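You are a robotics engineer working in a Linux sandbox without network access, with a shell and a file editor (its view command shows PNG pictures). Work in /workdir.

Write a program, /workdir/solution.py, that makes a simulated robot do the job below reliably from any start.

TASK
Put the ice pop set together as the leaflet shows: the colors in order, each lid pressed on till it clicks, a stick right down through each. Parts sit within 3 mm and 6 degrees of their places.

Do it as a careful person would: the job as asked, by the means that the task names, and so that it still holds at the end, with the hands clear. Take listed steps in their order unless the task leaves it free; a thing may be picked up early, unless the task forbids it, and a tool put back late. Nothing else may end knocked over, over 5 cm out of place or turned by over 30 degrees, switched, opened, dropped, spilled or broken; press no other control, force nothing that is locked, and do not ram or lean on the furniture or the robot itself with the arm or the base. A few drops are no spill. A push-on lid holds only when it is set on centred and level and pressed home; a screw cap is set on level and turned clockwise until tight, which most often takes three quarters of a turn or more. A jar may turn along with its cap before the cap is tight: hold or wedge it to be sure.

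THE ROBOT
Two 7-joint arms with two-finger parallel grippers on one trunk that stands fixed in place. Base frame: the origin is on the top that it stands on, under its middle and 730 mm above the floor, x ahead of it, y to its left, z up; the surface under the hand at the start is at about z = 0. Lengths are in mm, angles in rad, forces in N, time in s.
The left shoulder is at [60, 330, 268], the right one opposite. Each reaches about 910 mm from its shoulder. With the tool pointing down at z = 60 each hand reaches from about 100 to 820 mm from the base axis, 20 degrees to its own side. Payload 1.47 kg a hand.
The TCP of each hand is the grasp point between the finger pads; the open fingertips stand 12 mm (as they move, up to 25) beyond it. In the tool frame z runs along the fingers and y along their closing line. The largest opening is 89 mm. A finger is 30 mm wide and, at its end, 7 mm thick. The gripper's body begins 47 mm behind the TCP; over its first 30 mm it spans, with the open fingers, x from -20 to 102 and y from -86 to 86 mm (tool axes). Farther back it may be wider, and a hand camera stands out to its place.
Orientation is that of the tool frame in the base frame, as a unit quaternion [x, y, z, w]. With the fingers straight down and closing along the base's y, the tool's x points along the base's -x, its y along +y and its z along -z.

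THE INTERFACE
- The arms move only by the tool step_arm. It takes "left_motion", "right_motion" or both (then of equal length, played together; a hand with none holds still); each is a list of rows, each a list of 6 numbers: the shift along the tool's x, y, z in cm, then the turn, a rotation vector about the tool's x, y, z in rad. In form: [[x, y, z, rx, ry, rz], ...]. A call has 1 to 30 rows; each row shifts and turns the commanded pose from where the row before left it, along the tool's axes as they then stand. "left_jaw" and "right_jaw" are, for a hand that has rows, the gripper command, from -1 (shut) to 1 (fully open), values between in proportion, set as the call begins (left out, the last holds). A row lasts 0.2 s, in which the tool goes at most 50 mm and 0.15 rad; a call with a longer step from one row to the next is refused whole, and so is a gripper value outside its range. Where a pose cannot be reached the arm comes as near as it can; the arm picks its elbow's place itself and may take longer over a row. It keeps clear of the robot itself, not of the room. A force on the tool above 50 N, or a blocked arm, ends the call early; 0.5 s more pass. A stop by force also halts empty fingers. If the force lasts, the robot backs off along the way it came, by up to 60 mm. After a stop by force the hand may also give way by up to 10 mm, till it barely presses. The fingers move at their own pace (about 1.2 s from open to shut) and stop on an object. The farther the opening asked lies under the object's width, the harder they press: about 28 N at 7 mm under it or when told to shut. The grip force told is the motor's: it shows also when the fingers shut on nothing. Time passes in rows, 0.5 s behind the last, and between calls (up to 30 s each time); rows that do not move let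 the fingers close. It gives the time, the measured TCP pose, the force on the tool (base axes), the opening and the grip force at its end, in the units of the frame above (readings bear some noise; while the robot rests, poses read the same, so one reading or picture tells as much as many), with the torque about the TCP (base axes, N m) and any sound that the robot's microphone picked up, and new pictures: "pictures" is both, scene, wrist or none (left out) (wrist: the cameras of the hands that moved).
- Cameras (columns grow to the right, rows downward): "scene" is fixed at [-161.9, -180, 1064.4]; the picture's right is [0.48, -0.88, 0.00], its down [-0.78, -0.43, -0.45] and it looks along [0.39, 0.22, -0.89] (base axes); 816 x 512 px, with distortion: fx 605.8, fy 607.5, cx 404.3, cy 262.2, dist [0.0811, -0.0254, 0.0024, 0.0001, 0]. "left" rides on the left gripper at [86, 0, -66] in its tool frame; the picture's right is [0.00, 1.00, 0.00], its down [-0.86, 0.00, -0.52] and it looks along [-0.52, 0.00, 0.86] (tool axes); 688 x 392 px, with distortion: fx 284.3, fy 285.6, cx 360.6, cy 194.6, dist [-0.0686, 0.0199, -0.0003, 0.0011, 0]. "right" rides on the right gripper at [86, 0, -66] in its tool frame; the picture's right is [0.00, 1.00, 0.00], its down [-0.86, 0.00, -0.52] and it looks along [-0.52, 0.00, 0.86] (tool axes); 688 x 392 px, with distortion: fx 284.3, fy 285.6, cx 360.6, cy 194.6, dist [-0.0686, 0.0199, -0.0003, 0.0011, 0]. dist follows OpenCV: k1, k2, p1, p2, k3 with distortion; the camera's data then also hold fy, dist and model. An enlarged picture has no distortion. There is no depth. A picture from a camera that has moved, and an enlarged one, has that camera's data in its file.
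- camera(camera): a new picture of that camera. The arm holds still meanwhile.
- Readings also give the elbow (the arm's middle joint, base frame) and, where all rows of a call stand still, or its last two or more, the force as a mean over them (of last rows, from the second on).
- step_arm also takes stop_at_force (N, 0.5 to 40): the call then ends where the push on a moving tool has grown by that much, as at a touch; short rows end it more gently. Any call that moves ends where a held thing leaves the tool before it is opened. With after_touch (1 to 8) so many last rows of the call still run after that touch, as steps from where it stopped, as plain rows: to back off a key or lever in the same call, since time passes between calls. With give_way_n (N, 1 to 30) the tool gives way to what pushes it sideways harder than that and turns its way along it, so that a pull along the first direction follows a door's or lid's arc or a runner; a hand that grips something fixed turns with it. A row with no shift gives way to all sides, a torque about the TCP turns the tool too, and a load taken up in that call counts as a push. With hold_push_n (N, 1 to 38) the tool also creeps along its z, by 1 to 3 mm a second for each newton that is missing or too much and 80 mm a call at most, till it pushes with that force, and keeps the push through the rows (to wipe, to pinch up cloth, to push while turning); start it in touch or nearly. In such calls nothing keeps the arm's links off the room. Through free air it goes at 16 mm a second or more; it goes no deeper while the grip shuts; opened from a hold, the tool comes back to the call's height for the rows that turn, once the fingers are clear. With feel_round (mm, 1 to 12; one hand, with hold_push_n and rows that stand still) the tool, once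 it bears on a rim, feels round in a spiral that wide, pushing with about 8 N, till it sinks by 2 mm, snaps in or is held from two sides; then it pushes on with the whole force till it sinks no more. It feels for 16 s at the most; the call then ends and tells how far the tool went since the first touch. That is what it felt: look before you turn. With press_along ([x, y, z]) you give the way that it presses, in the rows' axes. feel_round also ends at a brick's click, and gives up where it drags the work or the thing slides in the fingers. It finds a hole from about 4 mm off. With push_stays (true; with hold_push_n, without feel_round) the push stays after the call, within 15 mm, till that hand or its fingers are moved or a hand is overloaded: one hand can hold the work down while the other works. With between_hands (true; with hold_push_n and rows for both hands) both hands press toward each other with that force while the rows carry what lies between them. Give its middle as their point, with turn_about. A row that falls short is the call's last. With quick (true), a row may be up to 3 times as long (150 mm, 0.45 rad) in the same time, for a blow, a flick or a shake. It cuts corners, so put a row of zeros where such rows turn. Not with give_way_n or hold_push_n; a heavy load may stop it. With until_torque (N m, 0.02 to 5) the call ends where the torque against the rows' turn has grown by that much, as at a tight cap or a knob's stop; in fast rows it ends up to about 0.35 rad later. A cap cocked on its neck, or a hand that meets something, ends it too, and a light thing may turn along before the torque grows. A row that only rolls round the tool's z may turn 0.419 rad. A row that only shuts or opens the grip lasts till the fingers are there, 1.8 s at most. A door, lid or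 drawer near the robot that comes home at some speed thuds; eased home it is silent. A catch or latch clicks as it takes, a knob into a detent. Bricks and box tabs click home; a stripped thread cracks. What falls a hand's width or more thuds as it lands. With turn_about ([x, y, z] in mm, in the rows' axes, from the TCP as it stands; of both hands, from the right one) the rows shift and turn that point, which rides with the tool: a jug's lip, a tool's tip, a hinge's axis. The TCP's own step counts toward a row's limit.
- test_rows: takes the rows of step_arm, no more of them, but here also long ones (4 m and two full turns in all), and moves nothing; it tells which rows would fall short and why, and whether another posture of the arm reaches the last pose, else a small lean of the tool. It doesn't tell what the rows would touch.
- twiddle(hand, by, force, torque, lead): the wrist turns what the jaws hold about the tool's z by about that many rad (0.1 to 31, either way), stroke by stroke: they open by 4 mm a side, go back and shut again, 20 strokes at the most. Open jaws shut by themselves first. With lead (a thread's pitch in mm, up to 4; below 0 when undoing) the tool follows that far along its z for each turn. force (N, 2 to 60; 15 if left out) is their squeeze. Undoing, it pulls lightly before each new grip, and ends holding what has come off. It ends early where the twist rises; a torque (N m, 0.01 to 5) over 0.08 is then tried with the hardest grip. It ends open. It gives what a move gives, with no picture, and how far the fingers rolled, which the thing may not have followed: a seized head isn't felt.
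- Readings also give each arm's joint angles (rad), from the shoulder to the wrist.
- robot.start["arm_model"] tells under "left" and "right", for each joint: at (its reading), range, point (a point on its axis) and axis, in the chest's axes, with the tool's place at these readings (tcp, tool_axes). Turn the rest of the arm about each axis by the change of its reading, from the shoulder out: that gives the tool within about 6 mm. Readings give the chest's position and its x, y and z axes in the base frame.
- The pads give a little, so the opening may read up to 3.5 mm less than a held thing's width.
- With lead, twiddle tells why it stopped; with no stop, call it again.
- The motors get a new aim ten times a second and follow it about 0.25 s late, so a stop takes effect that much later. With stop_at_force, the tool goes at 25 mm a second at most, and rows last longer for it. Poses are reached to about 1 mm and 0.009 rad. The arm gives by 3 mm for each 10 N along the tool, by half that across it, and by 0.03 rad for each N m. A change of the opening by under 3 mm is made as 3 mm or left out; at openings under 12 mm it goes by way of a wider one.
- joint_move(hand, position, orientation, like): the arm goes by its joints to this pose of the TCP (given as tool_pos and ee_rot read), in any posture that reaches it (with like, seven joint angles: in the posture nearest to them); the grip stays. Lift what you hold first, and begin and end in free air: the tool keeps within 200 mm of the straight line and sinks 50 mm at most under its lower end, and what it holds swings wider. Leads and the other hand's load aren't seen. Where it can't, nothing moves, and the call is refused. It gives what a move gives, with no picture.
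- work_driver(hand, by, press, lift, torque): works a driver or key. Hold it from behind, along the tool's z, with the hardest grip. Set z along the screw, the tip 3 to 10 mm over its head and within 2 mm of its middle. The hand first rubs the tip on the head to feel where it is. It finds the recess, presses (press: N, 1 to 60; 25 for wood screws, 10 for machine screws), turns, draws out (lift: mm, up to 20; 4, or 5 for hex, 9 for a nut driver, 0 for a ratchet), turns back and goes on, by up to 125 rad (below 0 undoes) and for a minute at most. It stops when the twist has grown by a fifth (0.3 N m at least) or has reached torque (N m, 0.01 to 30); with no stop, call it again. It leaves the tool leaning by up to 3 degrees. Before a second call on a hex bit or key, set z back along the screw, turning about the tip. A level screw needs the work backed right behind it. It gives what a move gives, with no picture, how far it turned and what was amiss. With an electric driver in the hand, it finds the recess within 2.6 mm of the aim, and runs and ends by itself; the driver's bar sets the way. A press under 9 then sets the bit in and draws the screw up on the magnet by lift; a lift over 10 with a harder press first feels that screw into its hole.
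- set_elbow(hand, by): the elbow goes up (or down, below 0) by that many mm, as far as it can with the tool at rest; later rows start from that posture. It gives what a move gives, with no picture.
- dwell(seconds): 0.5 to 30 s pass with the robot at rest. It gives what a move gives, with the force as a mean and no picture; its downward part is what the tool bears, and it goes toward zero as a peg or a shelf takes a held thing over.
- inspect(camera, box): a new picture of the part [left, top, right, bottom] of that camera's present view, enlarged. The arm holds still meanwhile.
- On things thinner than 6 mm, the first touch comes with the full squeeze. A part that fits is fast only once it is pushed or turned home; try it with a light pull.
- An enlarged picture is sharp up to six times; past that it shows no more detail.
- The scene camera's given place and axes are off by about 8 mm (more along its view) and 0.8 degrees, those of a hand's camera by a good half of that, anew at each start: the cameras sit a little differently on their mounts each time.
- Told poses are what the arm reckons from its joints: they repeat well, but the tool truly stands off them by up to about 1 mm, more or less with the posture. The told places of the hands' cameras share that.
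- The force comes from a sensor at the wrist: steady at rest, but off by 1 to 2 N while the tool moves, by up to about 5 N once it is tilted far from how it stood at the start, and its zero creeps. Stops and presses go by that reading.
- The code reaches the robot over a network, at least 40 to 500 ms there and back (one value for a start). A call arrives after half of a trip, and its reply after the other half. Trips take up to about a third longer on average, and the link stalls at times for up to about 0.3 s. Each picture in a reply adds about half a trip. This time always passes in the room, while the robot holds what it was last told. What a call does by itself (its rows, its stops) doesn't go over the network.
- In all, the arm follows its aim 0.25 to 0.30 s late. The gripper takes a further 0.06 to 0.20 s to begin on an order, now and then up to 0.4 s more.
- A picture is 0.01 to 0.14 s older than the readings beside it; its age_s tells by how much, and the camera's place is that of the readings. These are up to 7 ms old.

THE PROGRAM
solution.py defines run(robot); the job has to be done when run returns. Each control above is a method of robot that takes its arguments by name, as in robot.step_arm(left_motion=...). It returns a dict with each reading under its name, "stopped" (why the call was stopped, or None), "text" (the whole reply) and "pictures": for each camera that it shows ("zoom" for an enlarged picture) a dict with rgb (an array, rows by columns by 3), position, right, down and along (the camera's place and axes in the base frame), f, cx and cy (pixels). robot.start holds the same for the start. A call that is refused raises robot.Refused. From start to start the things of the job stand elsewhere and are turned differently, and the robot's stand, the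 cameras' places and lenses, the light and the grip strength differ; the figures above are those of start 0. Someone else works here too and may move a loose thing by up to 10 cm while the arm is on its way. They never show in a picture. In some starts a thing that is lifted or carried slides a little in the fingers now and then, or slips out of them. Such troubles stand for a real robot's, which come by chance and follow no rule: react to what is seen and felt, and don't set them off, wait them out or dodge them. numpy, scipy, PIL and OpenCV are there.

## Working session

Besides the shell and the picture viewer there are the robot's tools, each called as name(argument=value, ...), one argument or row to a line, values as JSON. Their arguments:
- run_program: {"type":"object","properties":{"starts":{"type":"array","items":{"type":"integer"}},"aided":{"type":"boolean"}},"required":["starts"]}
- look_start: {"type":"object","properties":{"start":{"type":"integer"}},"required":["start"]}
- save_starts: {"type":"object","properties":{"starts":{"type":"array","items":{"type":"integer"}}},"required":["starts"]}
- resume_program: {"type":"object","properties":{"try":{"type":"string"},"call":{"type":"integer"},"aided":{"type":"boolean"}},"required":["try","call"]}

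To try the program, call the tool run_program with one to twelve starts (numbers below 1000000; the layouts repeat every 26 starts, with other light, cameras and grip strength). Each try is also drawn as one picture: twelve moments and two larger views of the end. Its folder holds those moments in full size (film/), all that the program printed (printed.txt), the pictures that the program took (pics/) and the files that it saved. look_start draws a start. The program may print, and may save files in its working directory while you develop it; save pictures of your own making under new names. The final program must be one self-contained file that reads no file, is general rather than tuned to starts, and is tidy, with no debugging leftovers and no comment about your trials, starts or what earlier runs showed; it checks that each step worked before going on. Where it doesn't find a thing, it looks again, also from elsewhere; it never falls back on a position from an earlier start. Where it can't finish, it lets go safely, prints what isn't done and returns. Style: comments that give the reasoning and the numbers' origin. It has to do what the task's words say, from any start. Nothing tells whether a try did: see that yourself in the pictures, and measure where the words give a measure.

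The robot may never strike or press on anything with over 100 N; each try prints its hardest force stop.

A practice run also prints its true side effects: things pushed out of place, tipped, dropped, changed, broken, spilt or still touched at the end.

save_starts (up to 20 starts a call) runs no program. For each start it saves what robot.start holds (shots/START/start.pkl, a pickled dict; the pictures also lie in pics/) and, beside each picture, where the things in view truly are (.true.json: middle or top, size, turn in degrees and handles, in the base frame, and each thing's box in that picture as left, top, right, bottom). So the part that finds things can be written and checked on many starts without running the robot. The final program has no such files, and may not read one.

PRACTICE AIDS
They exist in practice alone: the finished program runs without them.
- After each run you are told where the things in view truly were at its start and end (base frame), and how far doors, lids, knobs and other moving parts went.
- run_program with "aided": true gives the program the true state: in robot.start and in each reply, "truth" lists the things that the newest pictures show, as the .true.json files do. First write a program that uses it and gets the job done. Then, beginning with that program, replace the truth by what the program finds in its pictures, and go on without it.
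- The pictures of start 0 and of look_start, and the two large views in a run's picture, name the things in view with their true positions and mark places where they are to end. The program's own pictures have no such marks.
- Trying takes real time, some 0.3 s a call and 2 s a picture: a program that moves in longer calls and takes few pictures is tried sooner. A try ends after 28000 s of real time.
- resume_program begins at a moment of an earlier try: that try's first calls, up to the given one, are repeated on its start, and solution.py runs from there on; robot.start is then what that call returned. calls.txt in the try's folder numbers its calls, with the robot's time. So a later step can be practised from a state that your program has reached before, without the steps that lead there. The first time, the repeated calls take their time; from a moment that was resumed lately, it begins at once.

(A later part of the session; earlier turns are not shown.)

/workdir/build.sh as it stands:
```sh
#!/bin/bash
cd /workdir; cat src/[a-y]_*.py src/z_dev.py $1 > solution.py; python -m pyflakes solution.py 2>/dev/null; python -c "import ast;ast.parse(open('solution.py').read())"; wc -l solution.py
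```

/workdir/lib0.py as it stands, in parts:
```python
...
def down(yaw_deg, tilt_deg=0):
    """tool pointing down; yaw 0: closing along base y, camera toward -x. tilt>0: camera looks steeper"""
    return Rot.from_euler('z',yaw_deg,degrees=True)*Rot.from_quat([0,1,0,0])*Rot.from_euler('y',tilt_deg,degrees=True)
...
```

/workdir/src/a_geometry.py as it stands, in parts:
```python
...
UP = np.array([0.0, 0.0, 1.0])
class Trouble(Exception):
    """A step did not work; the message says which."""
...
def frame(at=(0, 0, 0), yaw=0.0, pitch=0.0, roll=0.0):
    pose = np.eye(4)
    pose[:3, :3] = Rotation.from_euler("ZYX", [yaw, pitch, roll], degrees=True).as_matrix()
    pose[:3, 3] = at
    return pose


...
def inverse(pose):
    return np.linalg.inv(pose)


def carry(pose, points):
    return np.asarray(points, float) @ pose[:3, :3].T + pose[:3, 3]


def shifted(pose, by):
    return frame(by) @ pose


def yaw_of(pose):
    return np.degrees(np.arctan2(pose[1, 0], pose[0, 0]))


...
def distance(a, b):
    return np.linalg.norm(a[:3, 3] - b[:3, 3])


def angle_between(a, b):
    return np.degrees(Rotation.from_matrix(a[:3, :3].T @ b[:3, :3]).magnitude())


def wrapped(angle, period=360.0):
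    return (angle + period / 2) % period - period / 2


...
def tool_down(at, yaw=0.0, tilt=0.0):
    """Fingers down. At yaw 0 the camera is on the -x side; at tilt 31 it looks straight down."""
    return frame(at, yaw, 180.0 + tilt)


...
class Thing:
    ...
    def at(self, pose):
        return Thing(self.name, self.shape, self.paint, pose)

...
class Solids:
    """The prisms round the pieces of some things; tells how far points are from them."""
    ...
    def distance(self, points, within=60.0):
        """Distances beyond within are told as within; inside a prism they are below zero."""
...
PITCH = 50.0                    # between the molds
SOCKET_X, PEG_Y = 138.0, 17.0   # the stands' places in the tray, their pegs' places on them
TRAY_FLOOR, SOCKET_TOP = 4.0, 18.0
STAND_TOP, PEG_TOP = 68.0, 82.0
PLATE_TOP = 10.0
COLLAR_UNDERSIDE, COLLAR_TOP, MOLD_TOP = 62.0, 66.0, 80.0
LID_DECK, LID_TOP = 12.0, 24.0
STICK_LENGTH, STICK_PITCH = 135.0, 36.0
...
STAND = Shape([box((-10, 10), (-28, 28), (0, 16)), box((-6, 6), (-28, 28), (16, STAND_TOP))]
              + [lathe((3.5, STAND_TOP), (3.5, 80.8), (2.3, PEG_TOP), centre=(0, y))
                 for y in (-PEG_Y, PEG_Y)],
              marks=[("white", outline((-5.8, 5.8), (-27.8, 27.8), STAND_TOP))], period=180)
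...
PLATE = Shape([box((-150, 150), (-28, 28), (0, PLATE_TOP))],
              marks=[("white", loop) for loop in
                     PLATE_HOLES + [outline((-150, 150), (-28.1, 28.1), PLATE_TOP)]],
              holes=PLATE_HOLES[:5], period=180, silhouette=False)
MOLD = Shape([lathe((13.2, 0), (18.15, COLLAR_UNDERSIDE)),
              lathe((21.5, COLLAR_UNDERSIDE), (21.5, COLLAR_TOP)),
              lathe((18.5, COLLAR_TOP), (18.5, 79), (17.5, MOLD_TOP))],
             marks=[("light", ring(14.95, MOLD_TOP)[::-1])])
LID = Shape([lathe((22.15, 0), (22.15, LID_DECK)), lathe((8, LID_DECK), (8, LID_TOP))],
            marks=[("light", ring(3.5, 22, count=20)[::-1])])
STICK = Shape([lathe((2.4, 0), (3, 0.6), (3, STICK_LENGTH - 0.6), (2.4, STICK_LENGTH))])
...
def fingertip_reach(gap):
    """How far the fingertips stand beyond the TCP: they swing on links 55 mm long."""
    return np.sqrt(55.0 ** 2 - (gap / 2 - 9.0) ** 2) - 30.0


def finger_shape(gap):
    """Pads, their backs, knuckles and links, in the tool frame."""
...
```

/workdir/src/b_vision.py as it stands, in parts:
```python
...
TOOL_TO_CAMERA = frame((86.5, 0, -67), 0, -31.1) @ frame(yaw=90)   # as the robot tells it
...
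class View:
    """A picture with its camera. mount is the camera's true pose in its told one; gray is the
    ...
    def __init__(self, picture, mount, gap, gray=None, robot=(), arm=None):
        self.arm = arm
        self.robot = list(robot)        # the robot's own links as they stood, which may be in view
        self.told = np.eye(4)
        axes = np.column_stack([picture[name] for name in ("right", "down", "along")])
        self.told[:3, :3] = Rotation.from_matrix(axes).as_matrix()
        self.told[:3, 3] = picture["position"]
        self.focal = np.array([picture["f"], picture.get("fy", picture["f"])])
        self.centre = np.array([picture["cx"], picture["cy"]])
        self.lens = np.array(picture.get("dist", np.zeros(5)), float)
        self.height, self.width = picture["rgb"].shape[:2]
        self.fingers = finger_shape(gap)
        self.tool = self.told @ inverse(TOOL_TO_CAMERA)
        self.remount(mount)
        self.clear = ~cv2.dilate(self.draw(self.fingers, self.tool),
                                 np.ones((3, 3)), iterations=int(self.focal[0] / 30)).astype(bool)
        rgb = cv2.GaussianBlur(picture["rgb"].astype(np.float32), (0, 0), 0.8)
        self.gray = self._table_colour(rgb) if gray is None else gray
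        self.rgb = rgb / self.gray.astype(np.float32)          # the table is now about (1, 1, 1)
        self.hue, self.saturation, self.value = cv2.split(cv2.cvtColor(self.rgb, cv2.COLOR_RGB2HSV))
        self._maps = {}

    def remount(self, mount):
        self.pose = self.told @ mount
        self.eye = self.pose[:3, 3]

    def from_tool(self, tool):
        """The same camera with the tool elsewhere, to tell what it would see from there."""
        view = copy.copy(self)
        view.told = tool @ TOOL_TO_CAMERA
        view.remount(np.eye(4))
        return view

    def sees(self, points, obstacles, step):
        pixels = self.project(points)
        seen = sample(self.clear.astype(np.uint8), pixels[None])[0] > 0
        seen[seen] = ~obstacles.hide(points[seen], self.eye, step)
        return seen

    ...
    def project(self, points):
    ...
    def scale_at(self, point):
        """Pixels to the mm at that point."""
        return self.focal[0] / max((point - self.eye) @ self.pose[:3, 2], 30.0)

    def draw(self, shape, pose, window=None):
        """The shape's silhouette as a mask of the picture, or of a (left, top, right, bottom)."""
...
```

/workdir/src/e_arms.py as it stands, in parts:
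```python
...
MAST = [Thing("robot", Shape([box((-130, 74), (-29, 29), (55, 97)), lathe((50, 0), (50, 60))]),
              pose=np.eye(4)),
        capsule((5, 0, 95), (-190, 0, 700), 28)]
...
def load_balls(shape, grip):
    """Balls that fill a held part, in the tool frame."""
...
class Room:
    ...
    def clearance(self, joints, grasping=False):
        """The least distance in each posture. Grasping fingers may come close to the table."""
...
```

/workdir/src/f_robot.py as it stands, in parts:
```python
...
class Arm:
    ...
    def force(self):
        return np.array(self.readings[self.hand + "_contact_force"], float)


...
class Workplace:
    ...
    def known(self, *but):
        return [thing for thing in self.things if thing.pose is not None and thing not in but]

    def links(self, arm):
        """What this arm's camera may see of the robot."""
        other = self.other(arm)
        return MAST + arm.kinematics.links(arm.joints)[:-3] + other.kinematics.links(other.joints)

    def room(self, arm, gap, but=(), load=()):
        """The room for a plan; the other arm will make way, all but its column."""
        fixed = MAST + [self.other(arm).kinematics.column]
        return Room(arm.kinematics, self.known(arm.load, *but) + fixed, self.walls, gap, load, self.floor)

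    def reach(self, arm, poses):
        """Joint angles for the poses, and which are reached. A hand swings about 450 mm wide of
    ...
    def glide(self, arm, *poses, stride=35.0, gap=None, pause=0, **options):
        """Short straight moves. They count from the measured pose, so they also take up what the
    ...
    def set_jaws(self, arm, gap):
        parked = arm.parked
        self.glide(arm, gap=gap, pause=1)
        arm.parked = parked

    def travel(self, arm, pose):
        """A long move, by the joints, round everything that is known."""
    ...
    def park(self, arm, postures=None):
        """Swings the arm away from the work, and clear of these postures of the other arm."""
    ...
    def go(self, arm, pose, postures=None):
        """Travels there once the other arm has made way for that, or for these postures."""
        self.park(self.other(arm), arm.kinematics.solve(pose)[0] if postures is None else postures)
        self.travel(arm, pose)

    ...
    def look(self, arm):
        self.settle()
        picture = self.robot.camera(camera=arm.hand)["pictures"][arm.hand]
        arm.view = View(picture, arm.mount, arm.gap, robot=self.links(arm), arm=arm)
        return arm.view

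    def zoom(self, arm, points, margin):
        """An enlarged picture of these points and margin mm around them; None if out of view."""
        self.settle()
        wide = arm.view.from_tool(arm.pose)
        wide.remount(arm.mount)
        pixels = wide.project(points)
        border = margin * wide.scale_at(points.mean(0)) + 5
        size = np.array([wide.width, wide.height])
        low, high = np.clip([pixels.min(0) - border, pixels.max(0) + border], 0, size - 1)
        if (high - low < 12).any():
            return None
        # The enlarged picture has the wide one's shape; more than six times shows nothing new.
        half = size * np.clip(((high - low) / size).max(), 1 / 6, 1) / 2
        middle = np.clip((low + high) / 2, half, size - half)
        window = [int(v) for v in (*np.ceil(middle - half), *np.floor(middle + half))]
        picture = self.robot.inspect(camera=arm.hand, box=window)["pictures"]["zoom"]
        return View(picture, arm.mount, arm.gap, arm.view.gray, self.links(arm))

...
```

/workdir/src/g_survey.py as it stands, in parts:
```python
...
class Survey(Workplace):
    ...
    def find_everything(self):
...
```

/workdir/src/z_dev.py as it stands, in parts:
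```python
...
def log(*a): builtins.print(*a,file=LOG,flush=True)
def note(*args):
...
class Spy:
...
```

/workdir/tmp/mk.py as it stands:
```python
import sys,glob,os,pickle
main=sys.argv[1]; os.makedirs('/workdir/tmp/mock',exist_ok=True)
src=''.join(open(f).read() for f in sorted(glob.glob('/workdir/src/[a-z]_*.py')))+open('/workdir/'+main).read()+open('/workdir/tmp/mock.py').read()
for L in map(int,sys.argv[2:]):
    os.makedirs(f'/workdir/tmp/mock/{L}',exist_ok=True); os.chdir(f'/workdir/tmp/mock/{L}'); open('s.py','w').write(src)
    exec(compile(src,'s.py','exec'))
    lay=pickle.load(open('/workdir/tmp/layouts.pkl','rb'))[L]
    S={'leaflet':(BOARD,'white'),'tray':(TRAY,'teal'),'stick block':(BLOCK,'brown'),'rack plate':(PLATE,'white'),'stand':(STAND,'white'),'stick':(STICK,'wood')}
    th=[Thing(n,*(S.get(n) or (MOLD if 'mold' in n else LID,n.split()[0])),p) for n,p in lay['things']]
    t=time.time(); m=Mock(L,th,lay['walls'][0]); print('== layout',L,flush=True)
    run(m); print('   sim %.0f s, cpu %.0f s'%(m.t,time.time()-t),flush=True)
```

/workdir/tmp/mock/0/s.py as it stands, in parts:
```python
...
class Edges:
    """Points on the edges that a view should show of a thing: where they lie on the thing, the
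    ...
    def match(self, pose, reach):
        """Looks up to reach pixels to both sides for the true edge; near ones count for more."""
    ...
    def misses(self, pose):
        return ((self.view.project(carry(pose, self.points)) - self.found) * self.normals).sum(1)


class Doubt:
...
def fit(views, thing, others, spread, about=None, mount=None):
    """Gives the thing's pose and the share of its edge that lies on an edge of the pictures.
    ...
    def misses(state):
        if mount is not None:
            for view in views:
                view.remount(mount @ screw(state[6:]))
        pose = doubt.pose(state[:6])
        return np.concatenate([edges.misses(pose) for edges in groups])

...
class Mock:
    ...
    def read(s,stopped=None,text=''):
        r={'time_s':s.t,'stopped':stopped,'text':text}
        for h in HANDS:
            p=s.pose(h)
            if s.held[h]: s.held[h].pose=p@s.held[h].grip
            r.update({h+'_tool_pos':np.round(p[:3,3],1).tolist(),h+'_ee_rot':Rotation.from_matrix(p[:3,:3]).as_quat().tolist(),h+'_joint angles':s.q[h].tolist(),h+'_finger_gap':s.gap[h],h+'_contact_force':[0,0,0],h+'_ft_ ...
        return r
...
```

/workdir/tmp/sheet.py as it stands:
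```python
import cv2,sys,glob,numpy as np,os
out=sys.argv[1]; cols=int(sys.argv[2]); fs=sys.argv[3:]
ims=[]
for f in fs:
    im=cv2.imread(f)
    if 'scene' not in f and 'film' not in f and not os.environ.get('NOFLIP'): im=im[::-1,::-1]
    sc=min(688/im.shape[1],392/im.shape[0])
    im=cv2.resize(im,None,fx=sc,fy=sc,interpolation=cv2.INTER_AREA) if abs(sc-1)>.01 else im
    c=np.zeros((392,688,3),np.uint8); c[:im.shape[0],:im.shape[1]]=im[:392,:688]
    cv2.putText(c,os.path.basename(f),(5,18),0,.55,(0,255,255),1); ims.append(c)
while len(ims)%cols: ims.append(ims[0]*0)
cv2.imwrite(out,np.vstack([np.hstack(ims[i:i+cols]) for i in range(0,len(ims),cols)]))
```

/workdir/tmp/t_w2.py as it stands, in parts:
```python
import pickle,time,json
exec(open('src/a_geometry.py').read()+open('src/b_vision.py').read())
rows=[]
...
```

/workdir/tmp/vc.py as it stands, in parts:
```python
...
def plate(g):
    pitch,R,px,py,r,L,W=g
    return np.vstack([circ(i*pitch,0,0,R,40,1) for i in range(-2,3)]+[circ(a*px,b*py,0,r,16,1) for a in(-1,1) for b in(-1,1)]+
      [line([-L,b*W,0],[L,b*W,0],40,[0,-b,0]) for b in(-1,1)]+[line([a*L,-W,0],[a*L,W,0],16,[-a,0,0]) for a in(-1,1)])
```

View /workdir/start0/pics/000_scene.png

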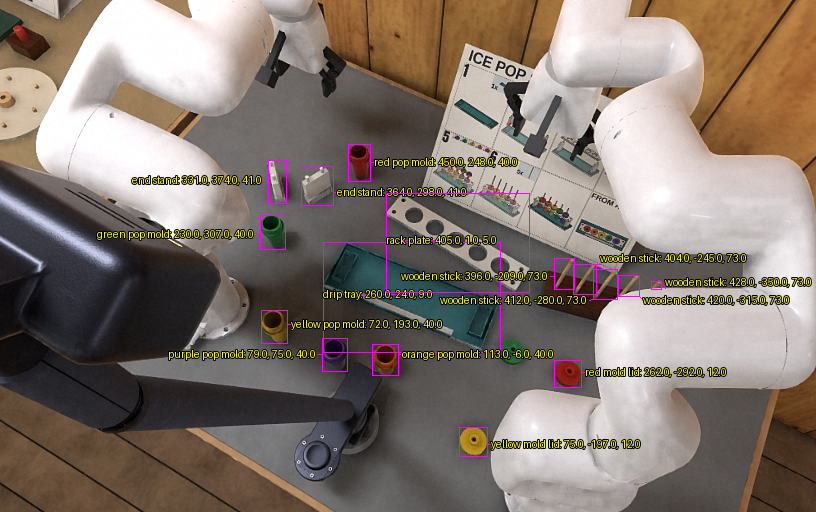

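```bash
cd /workdir && cat > src/h_handling.py <<'EOF'


# ---------------------------------------------------------------------------------------------
# Handling one part
# ---------------------------------------------------------------------------------------------

CRUISE = 100.0          # fingertips and loads travel this high, above the loose parts (82 at most)
SPARE = 16.0            # the jaws come down this much wider than the part
GOOD_FIT = 0.5          # share of a part's edge found in the picture; wrong places stay under 0.3


class Grip:
    """A way to hold a part: where it is that wide, with the fingers' lowest corner that high on
    it. A tilted hand reaches nearer or farther, but has less of its pads on the part."""

    def __init__(self, width, lowest, yaw, tilt, cost):
        self.width, self.tilt, self.cost = width, tilt, cost + abs(tilt) / 2
        # The part's axis crosses the pads 5 mm behind their ends, toward their lower corner.
        sin, cos = np.sin(np.radians(tilt)), np.cos(np.radians(tilt))
        self.pinch = np.array([0, 0, lowest + 5 * cos + (15 - 14 * abs(sin)) * abs(sin)])
        self.tool = tool_down(self.pinch, yaw, tilt) @ frame((14 * sin, 0, 5 - fingertip_reach(width)))


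def grips(width, lowest, yaw=0, tilts=(0, 15, -15, 30, -30), cost=0.0):
    return [Grip(width, lowest, yaw, tilt, cost) for tilt in tilts]


GRIPS = {STAND: grips(12, 42, yaw=90) + grips(56, 45, cost=6),
         PLATE: grips(56, 1.5, tilts=[0]),
         MOLD: grips(37, COLLAR_TOP + 1.5),         # by the neck, which stays above the plate
         LID: grips(16, LID_DECK + 0.6),            # by the chimney; the tips press on the deck
         STICK: grips(6, STICK_LENGTH - 25)}


class Seat:
    """Where a part goes: at offset from the middle of its supports, depth mm after it enters."""

    def __init__(self, supports, offset, depth):
        self.supports, self.offset, self.depth = supports, frame(offset), depth

    @property
    def pose(self):
        if len(self.supports) == 2:
            first, second = (support.pose[:3, 3] for support in self.supports)
            x, y, _ = second - first
            return frame((first + second) / 2, np.degrees(np.arctan2(y, x))) @ self.offset
        return self.supports[0].pose @ self.offset if self.supports else self.offset

    @property
    def rise(self):
        """From seated to the height at which the part arrives."""
        return max(CRUISE - self.pose[2, 3], self.depth + 35)


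class Plan:
    """Which hand takes the part with which grip, and how the tool stands at both ends."""

    def __init__(self, cost, arm, grip, pick, place, seat):
        self.cost, self.arm, self.grip, self.pick, self.place, self.seat = cost, arm, grip, pick, place, seat


class Handler(Survey):
    """Plans how to move a part, picks it up and sets it down."""

    def __init__(self, robot):
        super().__init__(robot)
        self.failed = []            # (arm, tool pose) that the robot did not get to

    # Planning ----------------------------------------------------------------------------------

    def approach(self, arm, grip, part, pose, rise, but=()):
        """The cost and tool pose of the best way to come straight down on a part that lies so,
        of those that its symmetry allows."""
        tools = np.array([pose @ frame(yaw=turn) @ grip.tool
                          for turn in np.arange(0, 360, part.shape.period or 15)])
        tools = tools[(tools[:, 2, 2] < -0.4) & (abs(tools[:, 2, 1]) < 0.2)]
        heights = np.array([0, 15, rise / 2, rise])
        joints, reached = self.reach(arm, [shifted(tool, h * UP) for tool in tools for h in heights])
        joints, reached = joints.reshape(-1, 4, 7), reached.reshape(-1, 4).all(1)
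        reached &= abs(np.diff(joints, axis=1)).max((1, 2)) < 0.8
        reached &= np.array([not any(who is arm and distance(tool, bad) < 25 and angle_between(tool, bad) < 20
                                     for who, bad in self.failed) for tool in tools], bool)
        if not reached.any():
            return np.inf, None
        tools, joints, kin = tools[reached], joints[reached], arm.kinematics
        room = self.room(arm, grip.width + SPARE, [part, *but], floor=0.0)
        clear = room.clearance(joints.reshape(-1, 7), True).reshape(-1, 4)
        slack = np.minimum(joints - kin.low, kin.high - joints).min((1, 2))
        costs = (np.where(clear.min(1) > 2, np.maximum(20 - clear, 0).sum(1) / 2, np.inf)
                 + 40 * np.maximum(0.3 - slack, 0) + 20 * np.maximum(1.1 - joints[..., 3].min(1), 0)
                 + abs(joints[:, 0, 6] - arm.joints[6]) / 4)
        return costs.min(), tools[costs.argmin()]

    def plan(self, part, pose, seat):
        """The best plan to take the part from that pose to the seat; None if there is none."""
        plans = []
        for arm, grip in itertools.product(self.arms, GRIPS[part.shape]):
            if part.shape is LID and seat.supports and grip.tilt:
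                continue            # only level fingertips press a lid on evenly
            first, pick = self.approach(arm, grip, part, pose, CRUISE)
            if np.isfinite(first):
                second, place = self.approach(arm, grip, part, seat.pose, seat.rise,
                                              seat.supports * (part.shape is LID))
                if np.isfinite(second):
                    plans.append(Plan(grip.cost + first + second, arm, grip, pick, place, seat))
        return min(plans, key=lambda plan: plan.cost, default=None)

    def free_spots(self, part):
        """Places on the table with room round them, those nearest to the part and tray first."""
        spots = np.array(list(itertools.product(range(-100, 640, 30), range(-660, 661, 30), [0.0])))
        robot = MAST + [arm.kinematics.column for arm in self.arms]
        room = Solids(self.known(part) + robot).distance(spots + 15 * UP, 300) - part.shape.high[:2].max()
        for normal, place, _ in self.sides:
            room = np.minimum(room, place - spots @ normal - part.shape.radius - 30)
        detour = sum(np.linalg.norm(spots - thing.pose[:3, 3], axis=1) for thing in (part, self.tray))
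        chosen = []
        for k in np.argsort(detour / 8 - np.minimum(room, 70)):
            if room[k] > 30 and all(np.linalg.norm(spots[k] - spot) > 50 for spot in chosen):
                chosen.append(spots[k])
        return chosen

    def route(self, part, seat):
        """The next move toward the seat. Where no one grip serves both ends, that is a move to a
        free spot from which another grip, or the other hand, goes on."""
        best = self.plan(part, part.pose, seat)
        lowest = best.cost if best else np.inf
        for count, spot in enumerate(self.free_spots(part)):
            if lowest < 40 + 2 * count:
                break
            for yaw in np.arange(0, part.shape.period or 1, 45):
                stop = Seat([], spot, 0)
                stop.offset = frame(spot, yaw)
                second = self.plan(part, stop.pose, seat)
                first = second and self.plan(part, part.pose, stop)
                if first and first.cost + second.cost + 30 < lowest:
                    best, lowest = first, first.cost + second.cost + 30
        if not best:
            raise Trouble(f"no hand can take the {part.name} to its place")
        return best

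    # Measuring ---------------------------------------------------------------------------------

    def vantage(self, arm, pose, thing, points):
        """Goes to that pose, or as far from it as needed to see these points of the thing. The
        tool keeps its direction, so that the arm errs there much as it does at the pose."""
        heading = frame(yaw=yaw_of(pose))[:3, :3]
        shifts = np.array(list(itertools.product((-50, 0, 35, 70, 110), (0, -70, 70), (0, 50, 110))), float)
        poses = np.array([shifted(pose, heading @ shift) for shift in shifts])
        joints, reached = self.reach(arm, poses)
        load = load_balls(arm.load.shape, arm.load.grip) if arm.load else ()
        clear = self.room(arm, arm.gap, load=load).clearance(joints)
        others = self.known(thing, arm.load) + MAST + [each.kinematics.column for each in self.arms]
        merits = np.full(len(poses), -np.inf)
        view = arm.view.with_gap(arm.gap)
        for k in np.flatnonzero(reached & (clear > 4)):
            held = [arm.load.at(poses[k] @ arm.load.grip)] if arm.load else []
            seen = view.from_tool(poses[k]).sees(points, Solids(others + held), 6).mean()
            merits[k] = min(seen, 0.85) - np.linalg.norm(shifts[k]) / 700 - max(14 - clear[k], 0) / 40
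        best = merits.argmax()
        note("vantage", thing.name, shifts[best], merits[best], clear[best])
        self.go(arm, poses[best] if np.isfinite(merits[best]) else pose)

    def measure(self, arm, thing, points, spread, about=None):
        """Fits the thing to an enlarged picture of these points; None if it is not there."""
        view = self.zoom(arm, points, 10)
        if view is None:
            return None
        pose, share = fit([view], thing, Solids(self.known(thing) + view.robot), spread, about)
        note("measure", thing.name, "share", share, "pose", pose, "change", inverse(thing.pose if about is None else about) @ pose @ inverse(thing.pose) @ (thing.pose if about is None else about))
        keep(view, thing.at(pose), self.known(thing))
        return pose if share > GOOD_FIT else None

    def measure_load(self, arm, grip):
        """Finds how the part lies in the hand. The pads centre it and square it up between them,
        but it can slide and swing along them."""
        part = arm.load
        about = arm.pose.copy()
        about[:3, 3] = carry(part.pose, grip.pinch)
        swing = {PLATE: 1.0, LID: 1.5}.get(part.shape, 3.0)
        pose = self.measure(arm, part, carry(part.pose, part.shape.corners),
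                            (1.5, 0.5, 1.0, 0.4, swing, 1.0 * bool(part.shape.period)), about)
        if pose is None:
            raise Trouble(f"the {part.name} does not lie in the hand as it should")
        part.pose, part.grip = pose, inverse(arm.pose) @ pose

    def measure_seat(self, plan):
        """Measures the supports with the hand that will bring the part to them."""
        arm, seat = plan.arm, plan.seat
        for support in seat.supports:
            points = landmarks(support, seat.pose[:3, 3])
            self.vantage(arm, shifted(plan.place, seat.rise * UP), support, points)
            self.check_load(arm, plan.grip)
            turn = 1.0 * bool(support.shape.period)
            pose = self.measure(arm, support, points, (3, 3, 0.3, 0, 0, turn), frame(points.mean(0), yaw_of(support.pose)))
            if pose is None:
                raise Trouble(f"the {support.name} is not where it was")
            support.pose = pose

    def check_load(self, arm, grip):
        if not grip.width - 4.5 < arm.gap < grip.width + 2:
            raise Trouble(f"the {arm.hand} hand has no proper hold of the {arm.load.name}")

    # Moving a part -----------------------------------------------------------------------------

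    def lower(self, arm, pose, force):
        """Straight down to the pose; tells whether it got there without meeting that force."""
        return self.glide(arm, pose, stride=5.0, stop_at_force=force)

    def align(self, arm, pose):
        """Goes to the pose, and takes up what the arm falls short of it."""
        self.glide(arm, pose, stride=20.0, pause=1)
        if distance(arm.pose, pose) > 3 or angle_between(arm.pose, pose) > 2:
            self.failed.append((arm, pose))
            raise Trouble(f"the {arm.hand} hand did not get to {np.round(pose[:3, 3])}")
        if distance(arm.pose, pose) > 0.4:
            self.glide(arm, pose, pause=1)

    def pick(self, part, plan):
        arm, grip = plan.arm, plan.grip
        hold = inverse(part.pose) @ plan.pick
        over = part.shape.high[2] + 6 - grip.pinch[2] + 10       # the fingertips just above the part
        self.set_jaws(arm, grip.width + SPARE)
        points = landmarks(part, part.middle)
        self.vantage(arm, shifted(plan.pick, max(over + 30, CRUISE + 10 - grip.pinch[2]) * UP), part, points)
        pose = self.measure(arm, part, points, (4, 4, 0.3, 0, 0, 2 * bool(part.shape.period)))
        if pose is None:
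            raise Trouble(f"the {part.name} is not where it was")
        part.pose = pose
        target = pose @ hold
        self.travel(arm, shifted(target, max(over + 30, CRUISE + 10 - grip.pinch[2]) * UP))
        self.align(arm, shifted(target, over * UP))
        if not self.lower(arm, target, 5):
            raise Trouble(f"the fingers met something on their way down to the {part.name}")
        self.glide(arm, gap=0, pause=2)
        arm.load, part.grip = part, inverse(arm.pose) @ pose
        self.check_load(arm, grip)
        self.glide(arm, shifted(arm.pose, 30 * UP), stride=10.0)
        self.glide(arm, shifted(arm.pose, (CRUISE - part.pose[2, 3]) * UP), stride=20.0, pause=2)
        self.check_load(arm, grip)
        self.measure_load(arm, grip)

    def seated_tool(self, arm, seat):
        """The tool's pose with its load in the seat, turned as little as its symmetry allows."""
        part = arm.load
        turn = yaw_of(inverse(seat.pose) @ part.pose)
        if part.shape.period:
            turn -= wrapped(turn, part.shape.period)
        return seat.pose @ frame(yaw=turn) @ inverse(part.grip)

    def place(self, part, plan):
        arm, seat = plan.arm, plan.seat
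        if seat.supports:
            self.measure_seat(plan)
        else:
            self.go(arm, shifted(plan.place, seat.rise * UP))
        self.travel(arm, shifted(self.seated_tool(arm, seat), seat.rise * UP))
        self.align(arm, shifted(self.seated_tool(arm, seat), (seat.depth + 15) * UP))
        self.check_load(arm, plan.grip)
        self.measure_load(arm, plan.grip)
        target = self.seated_tool(arm, seat)
        self.align(arm, shifted(target, (seat.depth + 4) * UP))
        self.lower(arm, shifted(target, -6 * UP), 6)
        note("touch", part.name, "short", arm.pose[:3, 3] - target[:3, 3])
        if seat.supports:
            self.glide(arm, pause=8, hold_push_n=30 if part.shape is LID else 12)
            note("pressed", part.name, "short", arm.pose[:3, 3] - target[:3, 3])
        self.glide(arm, gap=plan.grip.width + 10, pause=2)
        arm.load = None
        self.glide(arm, shifted(arm.pose, 30 * UP), stride=10.0)
        self.glide(arm, shifted(arm.pose, max(30, CRUISE + 10 - arm.pose[2, 3]) * UP), pause=2)
        part.pose = frame(part.pose[:3, 3] * (1, 1, 0) + seat.pose[2, 3] * UP, yaw_of(part.pose))
        pose = self.measure(arm, part, carry(part.pose, part.shape.corners), (2, 2, 0.5, 0, 0, 1.0 * bool(part.shape.period)))
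        part.seated = bool(seat.supports)


def landmarks(thing, near, reach=70.0):
    """Points on the thing's edges within reach of a point, or all of them on a small thing."""
    loops = [loop for _, loop in thing.shape.marks] + [thing.shape.corners]
    points = carry(thing.pose, np.vstack(loops))
    if thing.shape.radius > 100:
        points = points[np.linalg.norm((points - near)[:, :2], axis=1) < reach]
    return points[::1 + len(points) // 60]
EOF
cat > src/i_job.py <<'EOF'


# ---------------------------------------------------------------------------------------------
# The job
# ---------------------------------------------------------------------------------------------

LID_ON_MOLD = 70.0
STICK_IN_LID = -67.0


class Assembly(Handler):
    def steps(self):
        """The leaflet's steps 2 to 6 as (part, seat)."""
        self.stands.sort(key=lambda stand: carry(inverse(self.tray.pose), stand.middle)[0])
        steps = [(stand, Seat([self.tray], (x, 0, TRAY_FLOOR), SOCKET_TOP - TRAY_FLOOR))
                 for stand, x in zip(self.stands, (-SOCKET_X, SOCKET_X))]
        steps.append((self.plate, Seat(self.stands, (0, 0, STAND_TOP), PEG_TOP - STAND_TOP)))
        return steps

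    def do(self, part, seat):
        while not part.seated:
            plan = self.route(part, seat)
            note("PLAN", part.name, plan.arm.hand, "tilt", plan.grip.tilt, "width", plan.grip.width, "cost", plan.cost, "relay" * (not plan.seat.supports), plan.pick, plan.place)
            self.pick(part, plan)
            self.place(part, plan)
            checkpoint(self, part.name)

    def assemble(self):
        self.floor = CRUISE - 15
        for part, seat in self.steps():
            self.do(part, seat)
        if self.plate.pose[:3, 0] @ self.tray.pose[:3, 0] < 0:
            self.plate.pose = self.plate.pose @ frame(yaw=180)
        for k, mold in enumerate(self.molds):
            self.do(mold, Seat([self.plate], (PITCH * (k - 2), 0, PLATE_TOP - COLLAR_UNDERSIDE), COLLAR_UNDERSIDE))
        for lid, mold in zip(self.lids, self.molds):
            self.do(lid, Seat([mold], (0, 0, LID_ON_MOLD), MOLD_TOP - LID_ON_MOLD))
        for stick, lid in zip(self.sticks, self.lids):
            self.do(stick, Seat([lid], (0, 0, STICK_IN_LID), LID_TOP - STICK_IN_LID))
        for arm in self.arms:
            self.park(arm)
EOF
python - <<'EOF'
import re
def sub(f,a,b):
    s=open(f).read(); assert s.count(a)==1,(f,a,s.count(a)); open(f,'w').write(s.replace(a,b))
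sub('src/f_robot.py','def room(self, arm, gap, but=(), load=()):','def room(self, arm, gap, but=(), load=(), floor=None):')
sub('src/f_robot.py','self.known(arm.load, *but) + fixed, self.walls, gap, load, self.floor)','self.known(arm.load, *but) + fixed, self.walls, gap, load,\n                    self.floor if floor is None else floor)')
sub('src/b_vision.py','''        self.fingers = finger_shape(gap)
        self.tool = self.told @ inverse(TOOL_TO_CAMERA)
        self.remount(mount)
        self.clear = ~cv2.dilate(self.draw(self.fingers, self.tool),
                                 np.ones((3, 3)), iterations=int(self.focal[0] / 30)).astype(bool)
''','''        self.remount(mount)
        self.mask_fingers(gap)
''')
sub('src/b_vision.py','''    def from_tool(self, tool):''','''    def mask_fingers(self, gap):
        fingers = self.draw(finger_shape(gap), self.told @ inverse(TOOL_TO_CAMERA))
        self.clear = ~cv2.dilate(fingers, np.ones((3, 3)), iterations=int(self.focal[0] / 40)).astype(bool)

    def with_gap(self, gap):
        view = copy.copy(self)
        view.mask_fingers(gap)
        return view

    def from_tool(self, tool):''')
sub('src/f_robot.py','''        return View(picture, arm.mount, arm.gap, arm.view.gray, self.links(arm))''','''        return View(picture, arm.mount, arm.gap, arm.view.gray, self.links(arm), arm)''')
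EOF
cat >> src/z_dev.py <<'EOF'
import os
KEPT=[0]
def keep(view,thing,others):
    KEPT[0]+=1; os.makedirs('fits',exist_ok=True)
    im=np.clip(view.rgb*view.gray,0,255).astype(np.uint8)[:,:,::-1].copy(); raw=im.copy()
    e=Edges(view,thing,Solids(others+view.robot))
    if len(e.points):
        e.match(thing.pose,3); m=e.misses(thing.pose); p=view.project(carry(thing.pose,e.points))
        for q,w,mm in zip(p,e.weight,m):
            cv2.circle(im,tuple(np.rint(q*16).astype(int)),14,(0,255,0) if w>.5 and abs(mm)<0.8+0.2*view.scale_at(thing.middle) else ((0,255,255) if w>.5 else (255,0,255)),-1,cv2.LINE_AA,4)
    im=im[::-1,::-1].copy(); cv2.putText(im,'%d %s'%(KEPT[0],thing.name),(5,20),0,.7,(255,255,255),2)
    cv2.imwrite('fits/%03d.jpg'%KEPT[0],im); log('      fit picture',KEPT[0])
def state_of(w):
    return dict(things=[(t.name,t.pose,t.seated) for t in w.things],stands=[w.things.index(s) for s in w.stands],mounts=[a.mount for a in w.arms],sides=w.sides,start=w.dev_start,n=w.robot.n,readings={k:v for k,v in w.readings.items() if k!='pictures'})
def checkpoint(w,name):
    pickle.dump(state_of(w),open('cp_%03d.pkl'%w.robot.n,'wb')); log('CHECKPOINT',w.robot.n,name,'t',w.readings['time_s'],'cpu %.0f'%time.process_time())
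def restore(cls,robot,path):
    S=pickle.load(open(path,'rb')); spy=Spy(robot); spy.start=dict(S['start']); spy.start.update(robot.start); spy.start.update(S['readings']); spy.n=S['n']
    w=cls(spy); w.dev_start=S['start']; w.sides=S['sides']
    for t,(n,p,s) in zip(w.things,S['things']): t.pose,t.seated=p,s
    w.stands=[w.things[k] for k in S['stands']]
    for a,m in zip(w.arms,S['mounts']): a.mount=m
    for a in w.arms: w.look(a)
    return w
EOF
cat > tmp/main_full.py <<'EOF'
def run(robot):
    import traceback
    w=Assembly(Spy(robot)); w.dev_start={k:v for k,v in robot.start.items() if k!='pictures'}
    keepv=[]; look=w.look
    def look2(arm):
        v=look(arm); keepv.append((w.robot.n,arm.hand,dict((k,x) for k,x in w.readings.items() if k not in('pictures',)))); return v
    w.look=look2
    try:
        try: w.find_everything()
        finally: pickle.dump(dict(keep=keepv,start=w.dev_start,sides=w.sides,things=[(th.name,th.pose) for th in w.things],mounts=[a.mount for a in w.arms]),open('survey.pkl','wb'))
        checkpoint(w,'survey')
        w.assemble()
    except Exception:
        log(traceback.format_exc()); print(traceback.format_exc()[-300:])
EOF
python - <<'EOF'
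import pickle
L=pickle.load(open('/workdir/tmp/layouts.pkl','rb')); print(L.keys()); print(L[0]['walls'],[(n,p[:3,3].round()) for n,p in L[0]['things']][:3])
EOF
time python tmp/mk.py tmp/main_full.py 0; grep -v '^   #' tmp/mock/0/log.txt | grep -v 'fit picture' | cut -c1-220 | tail -60
```

```text
dict_keys([0])
[(array([1., 0., 0.]), 695)] [('tray', array([260.,  24.,   0.])), ('stand', array([331., 374.,   0.])), ('stand', array([364., 298.,   0.]))]
== layout 0
MOCK unreachable left [442. 341. 360.] [[-0.03 -0.32  0.    1.99  0.    1.48  3.11]]
everything()
         ~~~~~~~~~~~~~~~~~^^
  File "s.py", line 1213, in find_everything
    self.search(views, interest, self.things)
    ~~~~~~~~~~~^^^^^^^^^^^^^^^^^^^^^^^^^^^^^^
  File "s.py", line 1264, in search
    raise Trouble("not found: " + ", ".join(missing))
Trouble: not found: orange lid

   sim 149 s, cpu 38 s
identify leaflet 0.89 0.75 [480.1, 0.4, 0.0, -0.1, 29.0, -0.0]
identify tray 0.93 0.95 [260.5, 24.1, 0.0, -84.0, -0.0, -0.0]
identify stick block 0.76 0.95 [412.2, -279.4, 0.0, 103.0, 0.0, -0.0]
identify rack plate 0.84 0.75 [405.1, 1.0, 0.0, 85.0, 0.0, -0.0]
identify red mold 0.91 0.77 [450.1, 248.0, 0.0, -0.0, 0.0, -0.0]
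identify orange mold 0.88 0.77 [113.2, -6.0, 0.0, 0.0, -0.0, 0.0]
identify yellow mold 0.90 0.81 [72.2, 192.9, 0.0, 0.0, -0.0, -0.0]
identify green mold 0.89 0.81 [230.1, 306.9, 0.0, 0.0, -0.0, -0.0]
identify purple mold 0.90 0.78 [79.4, 75.1, 0.0, 0.0, -0.0, -0.0]
identify red lid 0.91 0.99 [262.0, -292.0, 0.0, -0.0, 0.0, -0.0]
identify yellow lid 0.91 0.97 [75.0, -197.0, 0.0, -0.0, 0.0, -0.0]
identify green lid 0.91 0.99 [255.0, -185.1, 0.0, 0.0, 0.0, -0.0]
identify purple lid 0.90 0.99 [329.8, -449.8, 0.0, 0.0, 0.0, -0.0]
identify stand 0.86 0.72 [330.8, 374.2, 0.0, 133.0, 0.0, -0.0]
identify stand 0.90 0.73 [363.9, 297.8, 0.0, 67.6, 0.0, 0.0]
calibrate right rack plate 4 0.82 [405.0, 1.0, 0.2, 85.5, -0.0, -0.0] [0.5, 0.9, 0.9, -0.6, 0.0, 0.2]
calibrate left rack plate 4 0.82 [405.0, 1.0, 0.2, 85.6, -0.0, -0.0] [1.0, 0.6, 1.0, -0.6, -0.0, 0.1]
identify leaflet 0.88 0.43 [479.8, 1.0, -0.0, 0.3, 29.0, -0.0]
identify tray 0.87 0.51 [261.1, 23.4, -0.0, -83.8, -0.0, 0.0]
identify stick block 0.73 0.65 [414.3, -280.1, -0.0, 103.3, 0.0, -0.0]
identify rack plate 0.77 0.45 [405.8, 0.7, -0.0, 85.5, 0.0, 0.0]
identify red mold 0.86 0.43 [448.5, 248.5, -0.0, 0.0, 0.0, 0.0]
identify orange mold 0.84 0.53 [114.8, -7.7, 0.0, -0.0, -0.0, 0.0]
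identify yellow mold 0.83 0.51 [73.1, 188.8, 0.0, 0.0, -0.0, -0.0]
identify green mold 0.82 0.51 [227.9, 305.1, -0.0, 0.0, 0.0, -0.0]
identify purple mold 0.84 0.44 [81.5, 72.2, 0.0, -0.0, -0.0, 0.0]
identify red lid 0.86 0.63 [264.9, -292.7, -0.0, 0.0, 0.0, -0.0]
identify yellow lid 0.84 0.50 [77.9, -199.8, -0.0, -0.0, 0.0, -0.0]
identify green lid 0.84 0.58 [257.3, -185.8, -0.0, -0.0, 0.0, -0.0]
identify purple lid 0.85 0.56 [334.3, -449.9, -0.0, 0.0, -0.0, -0.0]
identify stand 0.78 0.41 [328.3, 373.3, 0.0, 130.6, 0.0, -0.0]
identify stand 0.86 0.46 [362.0, 297.7, 0.0, 67.9, 0.0, -0.0]
Traceback (most recent call last):
  File "s.py", line 1710, in run
    try: w.find_everything()
         ~~~~~~~~~~~~~~~~~^^
  File "s.py", line 1213, in find_everything
    self.search(views, interest, self.things)
    ~~~~~~~~~~~^^^^^^^^^^^^^^^^^^^^^^^^^^^^^^
  File "s.py", line 1264, in search
    raise Trouble("not found: " + ", ".join(missing))
Trouble: not found: orange lid

real	0m38.648s
user	0m43.306s
sys	0m0.802s
```

```bash
cd /workdir && ./build.sh tmp/main_full.py
```

```text
1715 solution.py
```

run_program(
  starts=[0],
)

```text
start 0: the program ran to its end; ended at 160 s after 85 calls; force stops 0; side effects: pop stand2 is still touched; picture: runs/013_start0/film.png
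truly, at the start (base frame, mm): drip tray middle [260.0, 24.0, 9.0], turned -84.0 degrees; end stand middle [331.0, 374.0, 41.0], turned 134.0 degrees; end stand middle [364.0, 298.0, 41.0], turned 67.0 degrees; rack plate middle [405.0, 1.0, 5.0], turned -95.0 degrees; red pop mold middle [450.0, 248.0, 40.0], turned 85.0 degrees; wooden stick middle [396.0, -209.0, 73.0], turned -77.0 degrees; orange pop mold middle [113.0, -6.0, 40.0], turned -36.0 degrees; wooden stick middle [404.0, -245.0, 73.0], turned -77.0 degrees; yellow pop mold middle [72.0, 193.0, 40.0], turned 96.0 degrees; wooden stick middle [412.0, -280.0, 73.0], turned -77.0 degrees; green pop mold middle [230.0, 307.0, 40.0], turned 94.0 degrees; wooden stick middle [420.0, -315.0, 73.0], turned -77.0 degrees; purple pop mold middle [79.0, 75.0, 40.0], turned -40.0 degrees; wooden stick middle [428.0, -350.0, 73.0], turned -77.0 degrees; red mold lid middle [262.0, -292.0, 12.0], turned -73.0 degrees; yellow mold lid middle [75.0, -197.0, 12.0], turned -99.0 degrees
truly, at the end (base frame, mm): drip tray middle [260.0, 24.0, 9.0], turned -84.0 degrees; end stand middle [331.0, 374.0, 41.0], turned 134.0 degrees; end stand middle [364.0, 297.0, 141.0], turned 67.0 degrees; rack plate middle [405.0, 1.0, 5.0], turned -95.0 degrees; red pop mold middle [450.0, 248.0, 40.0], turned 85.0 degrees; wooden stick middle [396.0, -209.0, 73.0], turned -77.0 degrees; orange pop mold middle [113.0, -6.0, 40.0], turned -36.0 degrees; wooden stick middle [404.0, -245.0, 73.0], turned -77.0 degrees; yellow pop mold middle [72.0, 193.0, 40.0], turned 96.0 degrees; wooden stick middle [412.0, -280.0, 73.0], turned -77.0 degrees; green pop mold middle [230.0, 307.0, 40.0], turned 94.0 degrees; wooden stick middle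 [420.0, -315.0, 73.0], turned -77.0 degrees; purple pop mold middle [79.0, 75.0, 40.0], turned -40.0 degrees; wooden stick middle [428.0, -350.0, 73.0], turned -77.0 degrees; red mold lid middle [262.0, -292.0, 12.0], turned -73.0 degrees; yellow mold lid middle [75.0, -197.0, 12.0], turned -99.0 degrees
  File "solution.py", line 1563, in pick
    self.measure_load(arm, grip)
    ~~~~~~~~~~~~~~~~~^^^^^^^^^^^
  File "solution.py", line 1506, in measure_load
    raise Trouble(f"the {part.name} does not lie in the hand as it should")
<run_path>.Trouble: the stand does not lie in the hand as it should
```

```bash
cd /workdir && cat > tmp/lg.sh <<'EOF'
#!/bin/bash
# lg.sh RUN [pattern-to-start]  : compact log
sed -E "s/ q \[[^]]*\]//" /workdir/runs/$1*/log.txt | awk -v p="${2:-.}" '$0~p{f=1} f' | cut -c1-${W:-230}
EOF
chmod +x tmp/lg.sh; tmp/lg.sh 013 calibrate | grep -v "joint\|camera"; ls runs/013_start0 runs/013_start0/fits; python tmp/sheet.py tmp/a.png 2 runs/013_start0/fits/*.jpg
```

```text
calibrate right rack plate 4 1.00 [405.0, 1.6, 0.2, 84.6, -0.1, -0.0] [1.8, -0.8, 2.6, 0.1, -0.3, 0.0]
   #58 inspect left [196, 43, 525, 230]
   #61 inspect left [156, 0, 593, 249]
   #64 inspect left [197, 43, 523, 229]
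   #67 inspect left [157, 0, 593, 249]
calibrate left rack plate 4 1.00 [403.9, 0.7, 0.6, 84.8, -0.1, -0.0] [0.3, 1.0, -1.5, -0.4, -0.4, 0.2]
identify leaflet 0.69 0.50 [487.3, -86.4, 0.0, 1.3, 29.0, -0.0]
identify tray 0.84 0.74 [258.8, 23.2, 0.0, -84.3, -0.0, 0.0]
identify stick block 0.69 0.51 [410.8, -281.0, 0.0, 102.7, -0.0, 0.0]
identify rack plate 0.77 0.83 [404.8, 0.8, 0.0, 84.7, -0.0, -0.0]
identify red mold 0.82 0.63 [449.8, 247.8, 0.0, -0.0, 0.0, 0.0]
identify orange mold 0.73 0.50 [113.1, -6.5, 0.0, -0.0, 0.0, 0.0]
identify yellow mold 0.75 0.67 [71.0, 193.7, 0.0, 0.0, -0.0, 0.0]
identify green mold 0.79 0.72 [228.3, 307.1, 0.0, 0.0, -0.0, 0.0]
identify purple mold 0.70 0.63 [78.4, 75.1, 0.0, -0.0, 0.0, 0.0]
identify red lid 0.73 0.73 [261.7, -292.5, -0.0, 0.0, 0.0, 0.0]
identify orange lid 0.83 0.74 [158.4, -413.3, -0.0, 0.0, -0.0, 0.0]
identify yellow lid 0.85 0.68 [74.8, -198.1, 0.0, 0.0, -0.0, -0.0]
identify green lid 0.77 0.71 [249.6, -190.8, 0.0, 0.0, -0.0, 0.0]
identify purple lid 0.87 0.75 [379.4, -460.3, 0.0, 0.0, -0.0, 0.0]
identify stand 0.67 0.63 [363.3, 296.3, 0.0, 66.4, -0.0, 0.0]
identify stand 0.51 0.28 [623.6, 108.8, 0.0, 92.5, -0.0, -0.0]
CHECKPOINT 67 survey t 118.3 cpu 32
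PLAN stand right tilt 0 width 12 cost 6.89  [363.3, 296.3, 66.9, -23.6, 0.0, -180.0] [245.2, 160.5, 70.9, 5.7, -0.0, 180.0]
   #68 t=131.9 step_ r [21.6, -546.8, 539.9] F [-0.3, 0.1, 0.0] gap 28.4 {'right_jaw': -0.36936936936936937}  
vantage stand [0.0, 0.0, 0.0] 0.85 38.16
   #77 inspect right [223, 99, 499, 256]
measure stand share 0.74 pose [358.9, 299.4, 0.1, 67.1, -0.0, 0.0] change [1.0, 5.2, 0.1, 0.6, -0.0, 0.0]
      fit picture 1
   #79 t=151.1 step_ r [358.6, 298.3, 118.1] F [-0.1, 0.1, 0.2] gap 28.4   
   #80 t=152.1 step_ r [358.9, 299.8, 117.6] F [-0.3, 0.1, 0.1] gap 28.4   
   #81 t=154.9 step_ r [358.9, 299.5, 67.1] F [-0.4, 0.1, 0.0] gap 28.4 {'stop_at_force': 5}  
   #82 t=156.5 step_ r [358.9, 299.4, 67.1] F [-0.3, 0.0, 0.4] gap 12.0 {'right_jaw': -1.0}  
   #83 t=157.7 step_ r [358.8, 300.0, 96.8] F [-0.3, 0.5, -0.4] gap 12.0   
   #84 t=159.5 step_ r [358.6, 299.7, 167.1] F [0.0, 0.1, -0.6] gap 12.0   
   #85 inspect right [123, 123, 593, 391]
measure stand share 0.20 pose [352.8, 301.1, 99.3, 65.1, 0.4, 5.7] change [-1.3, 0.8, 1.0, 2.0, -5.7, -0.5]
      fit picture 2
Traceback (most recent call last):
  File "solution.py", line 1713, in run
    w.assemble()
    ~~~~~~~~~~^^
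  File "solution.py", line 1636, in assemble
    self.do(part, seat)
    ~~~~~~~^^^^^^^^^^^^
  File "solution.py", line 1629, in do
    self.pick(part, plan)
    ~~~~~~~~~^^^^^^^^^^^^
  File "solution.py", line 1563, in pick
    self.measure_load(arm, grip)
    ~~~~~~~~~~~~~~~~~^^^^^^^^^^^
  File "solution.py", line 1506, in measure_load
    raise Trouble(f"the {part.name} does not lie in the hand as it should")
<run_path>.Trouble: the stand does not lie in the hand as it should

runs/013_start0:
calls.txt
cp_067.pkl
film
film.png
fits
log.txt
pics
printed.txt
solution.py
survey.pkl

runs/013_start0/fits:
001.jpg
002.jpg
```

View /workdir/tmp/a.png

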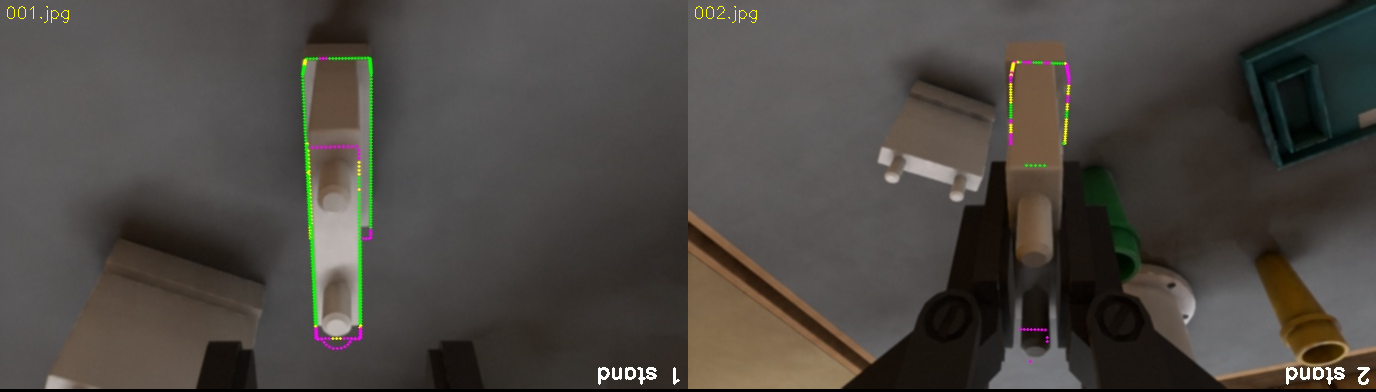

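```bash
cd /workdir && cat tmp/sheet.py; ls runs/013_start0/pics | tail -8; python - <<'EOF'
import cv2,glob,numpy as np
fs=sorted(glob.glob('/workdir/runs/013_start0/pics/*zoom.png'))[-2:]
a=cv2.imread(fs[0])[20:380,220:460]; b=cv2.imread(fs[1])[20:380,170:450]
im=np.hstack([a,b]); im=cv2.resize(im,None,fx=2.5,fy=2.5,interpolation=cv2.INTER_CUBIC)
cv2.imwrite('/workdir/tmp/a.png',np.clip(im*1.4,0,255).astype(np.uint8))
EOF
```

```text
import cv2,sys,glob,numpy as np,os
out=sys.argv[1]; cols=int(sys.argv[2]); fs=sys.argv[3:]
ims=[]
for f in fs:
    im=cv2.imread(f)
    if 'scene' not in f and 'film' not in f and not os.environ.get('NOFLIP'): im=im[::-1,::-1]
    sc=min(688/im.shape[1],392/im.shape[0])
    im=cv2.resize(im,None,fx=sc,fy=sc,interpolation=cv2.INTER_AREA) if abs(sc-1)>.01 else im
    c=np.zeros((392,688,3),np.uint8); c[:im.shape[0],:im.shape[1]]=im[:392,:688]
    cv2.putText(c,os.path.basename(f),(5,18),0,.55,(0,255,255),1); ims.append(c)
while len(ims)%cols: ims.append(ims[0]*0)
cv2.imwrite(out,np.vstack([np.hstack(ims[i:i+cols]) for i in range(0,len(ims),cols)]))
079_zoom.json
079_zoom.png
083_zoom.json
083_zoom.png
096_zoom.json
096_zoom.png
105_zoom.json
105_zoom.png
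```

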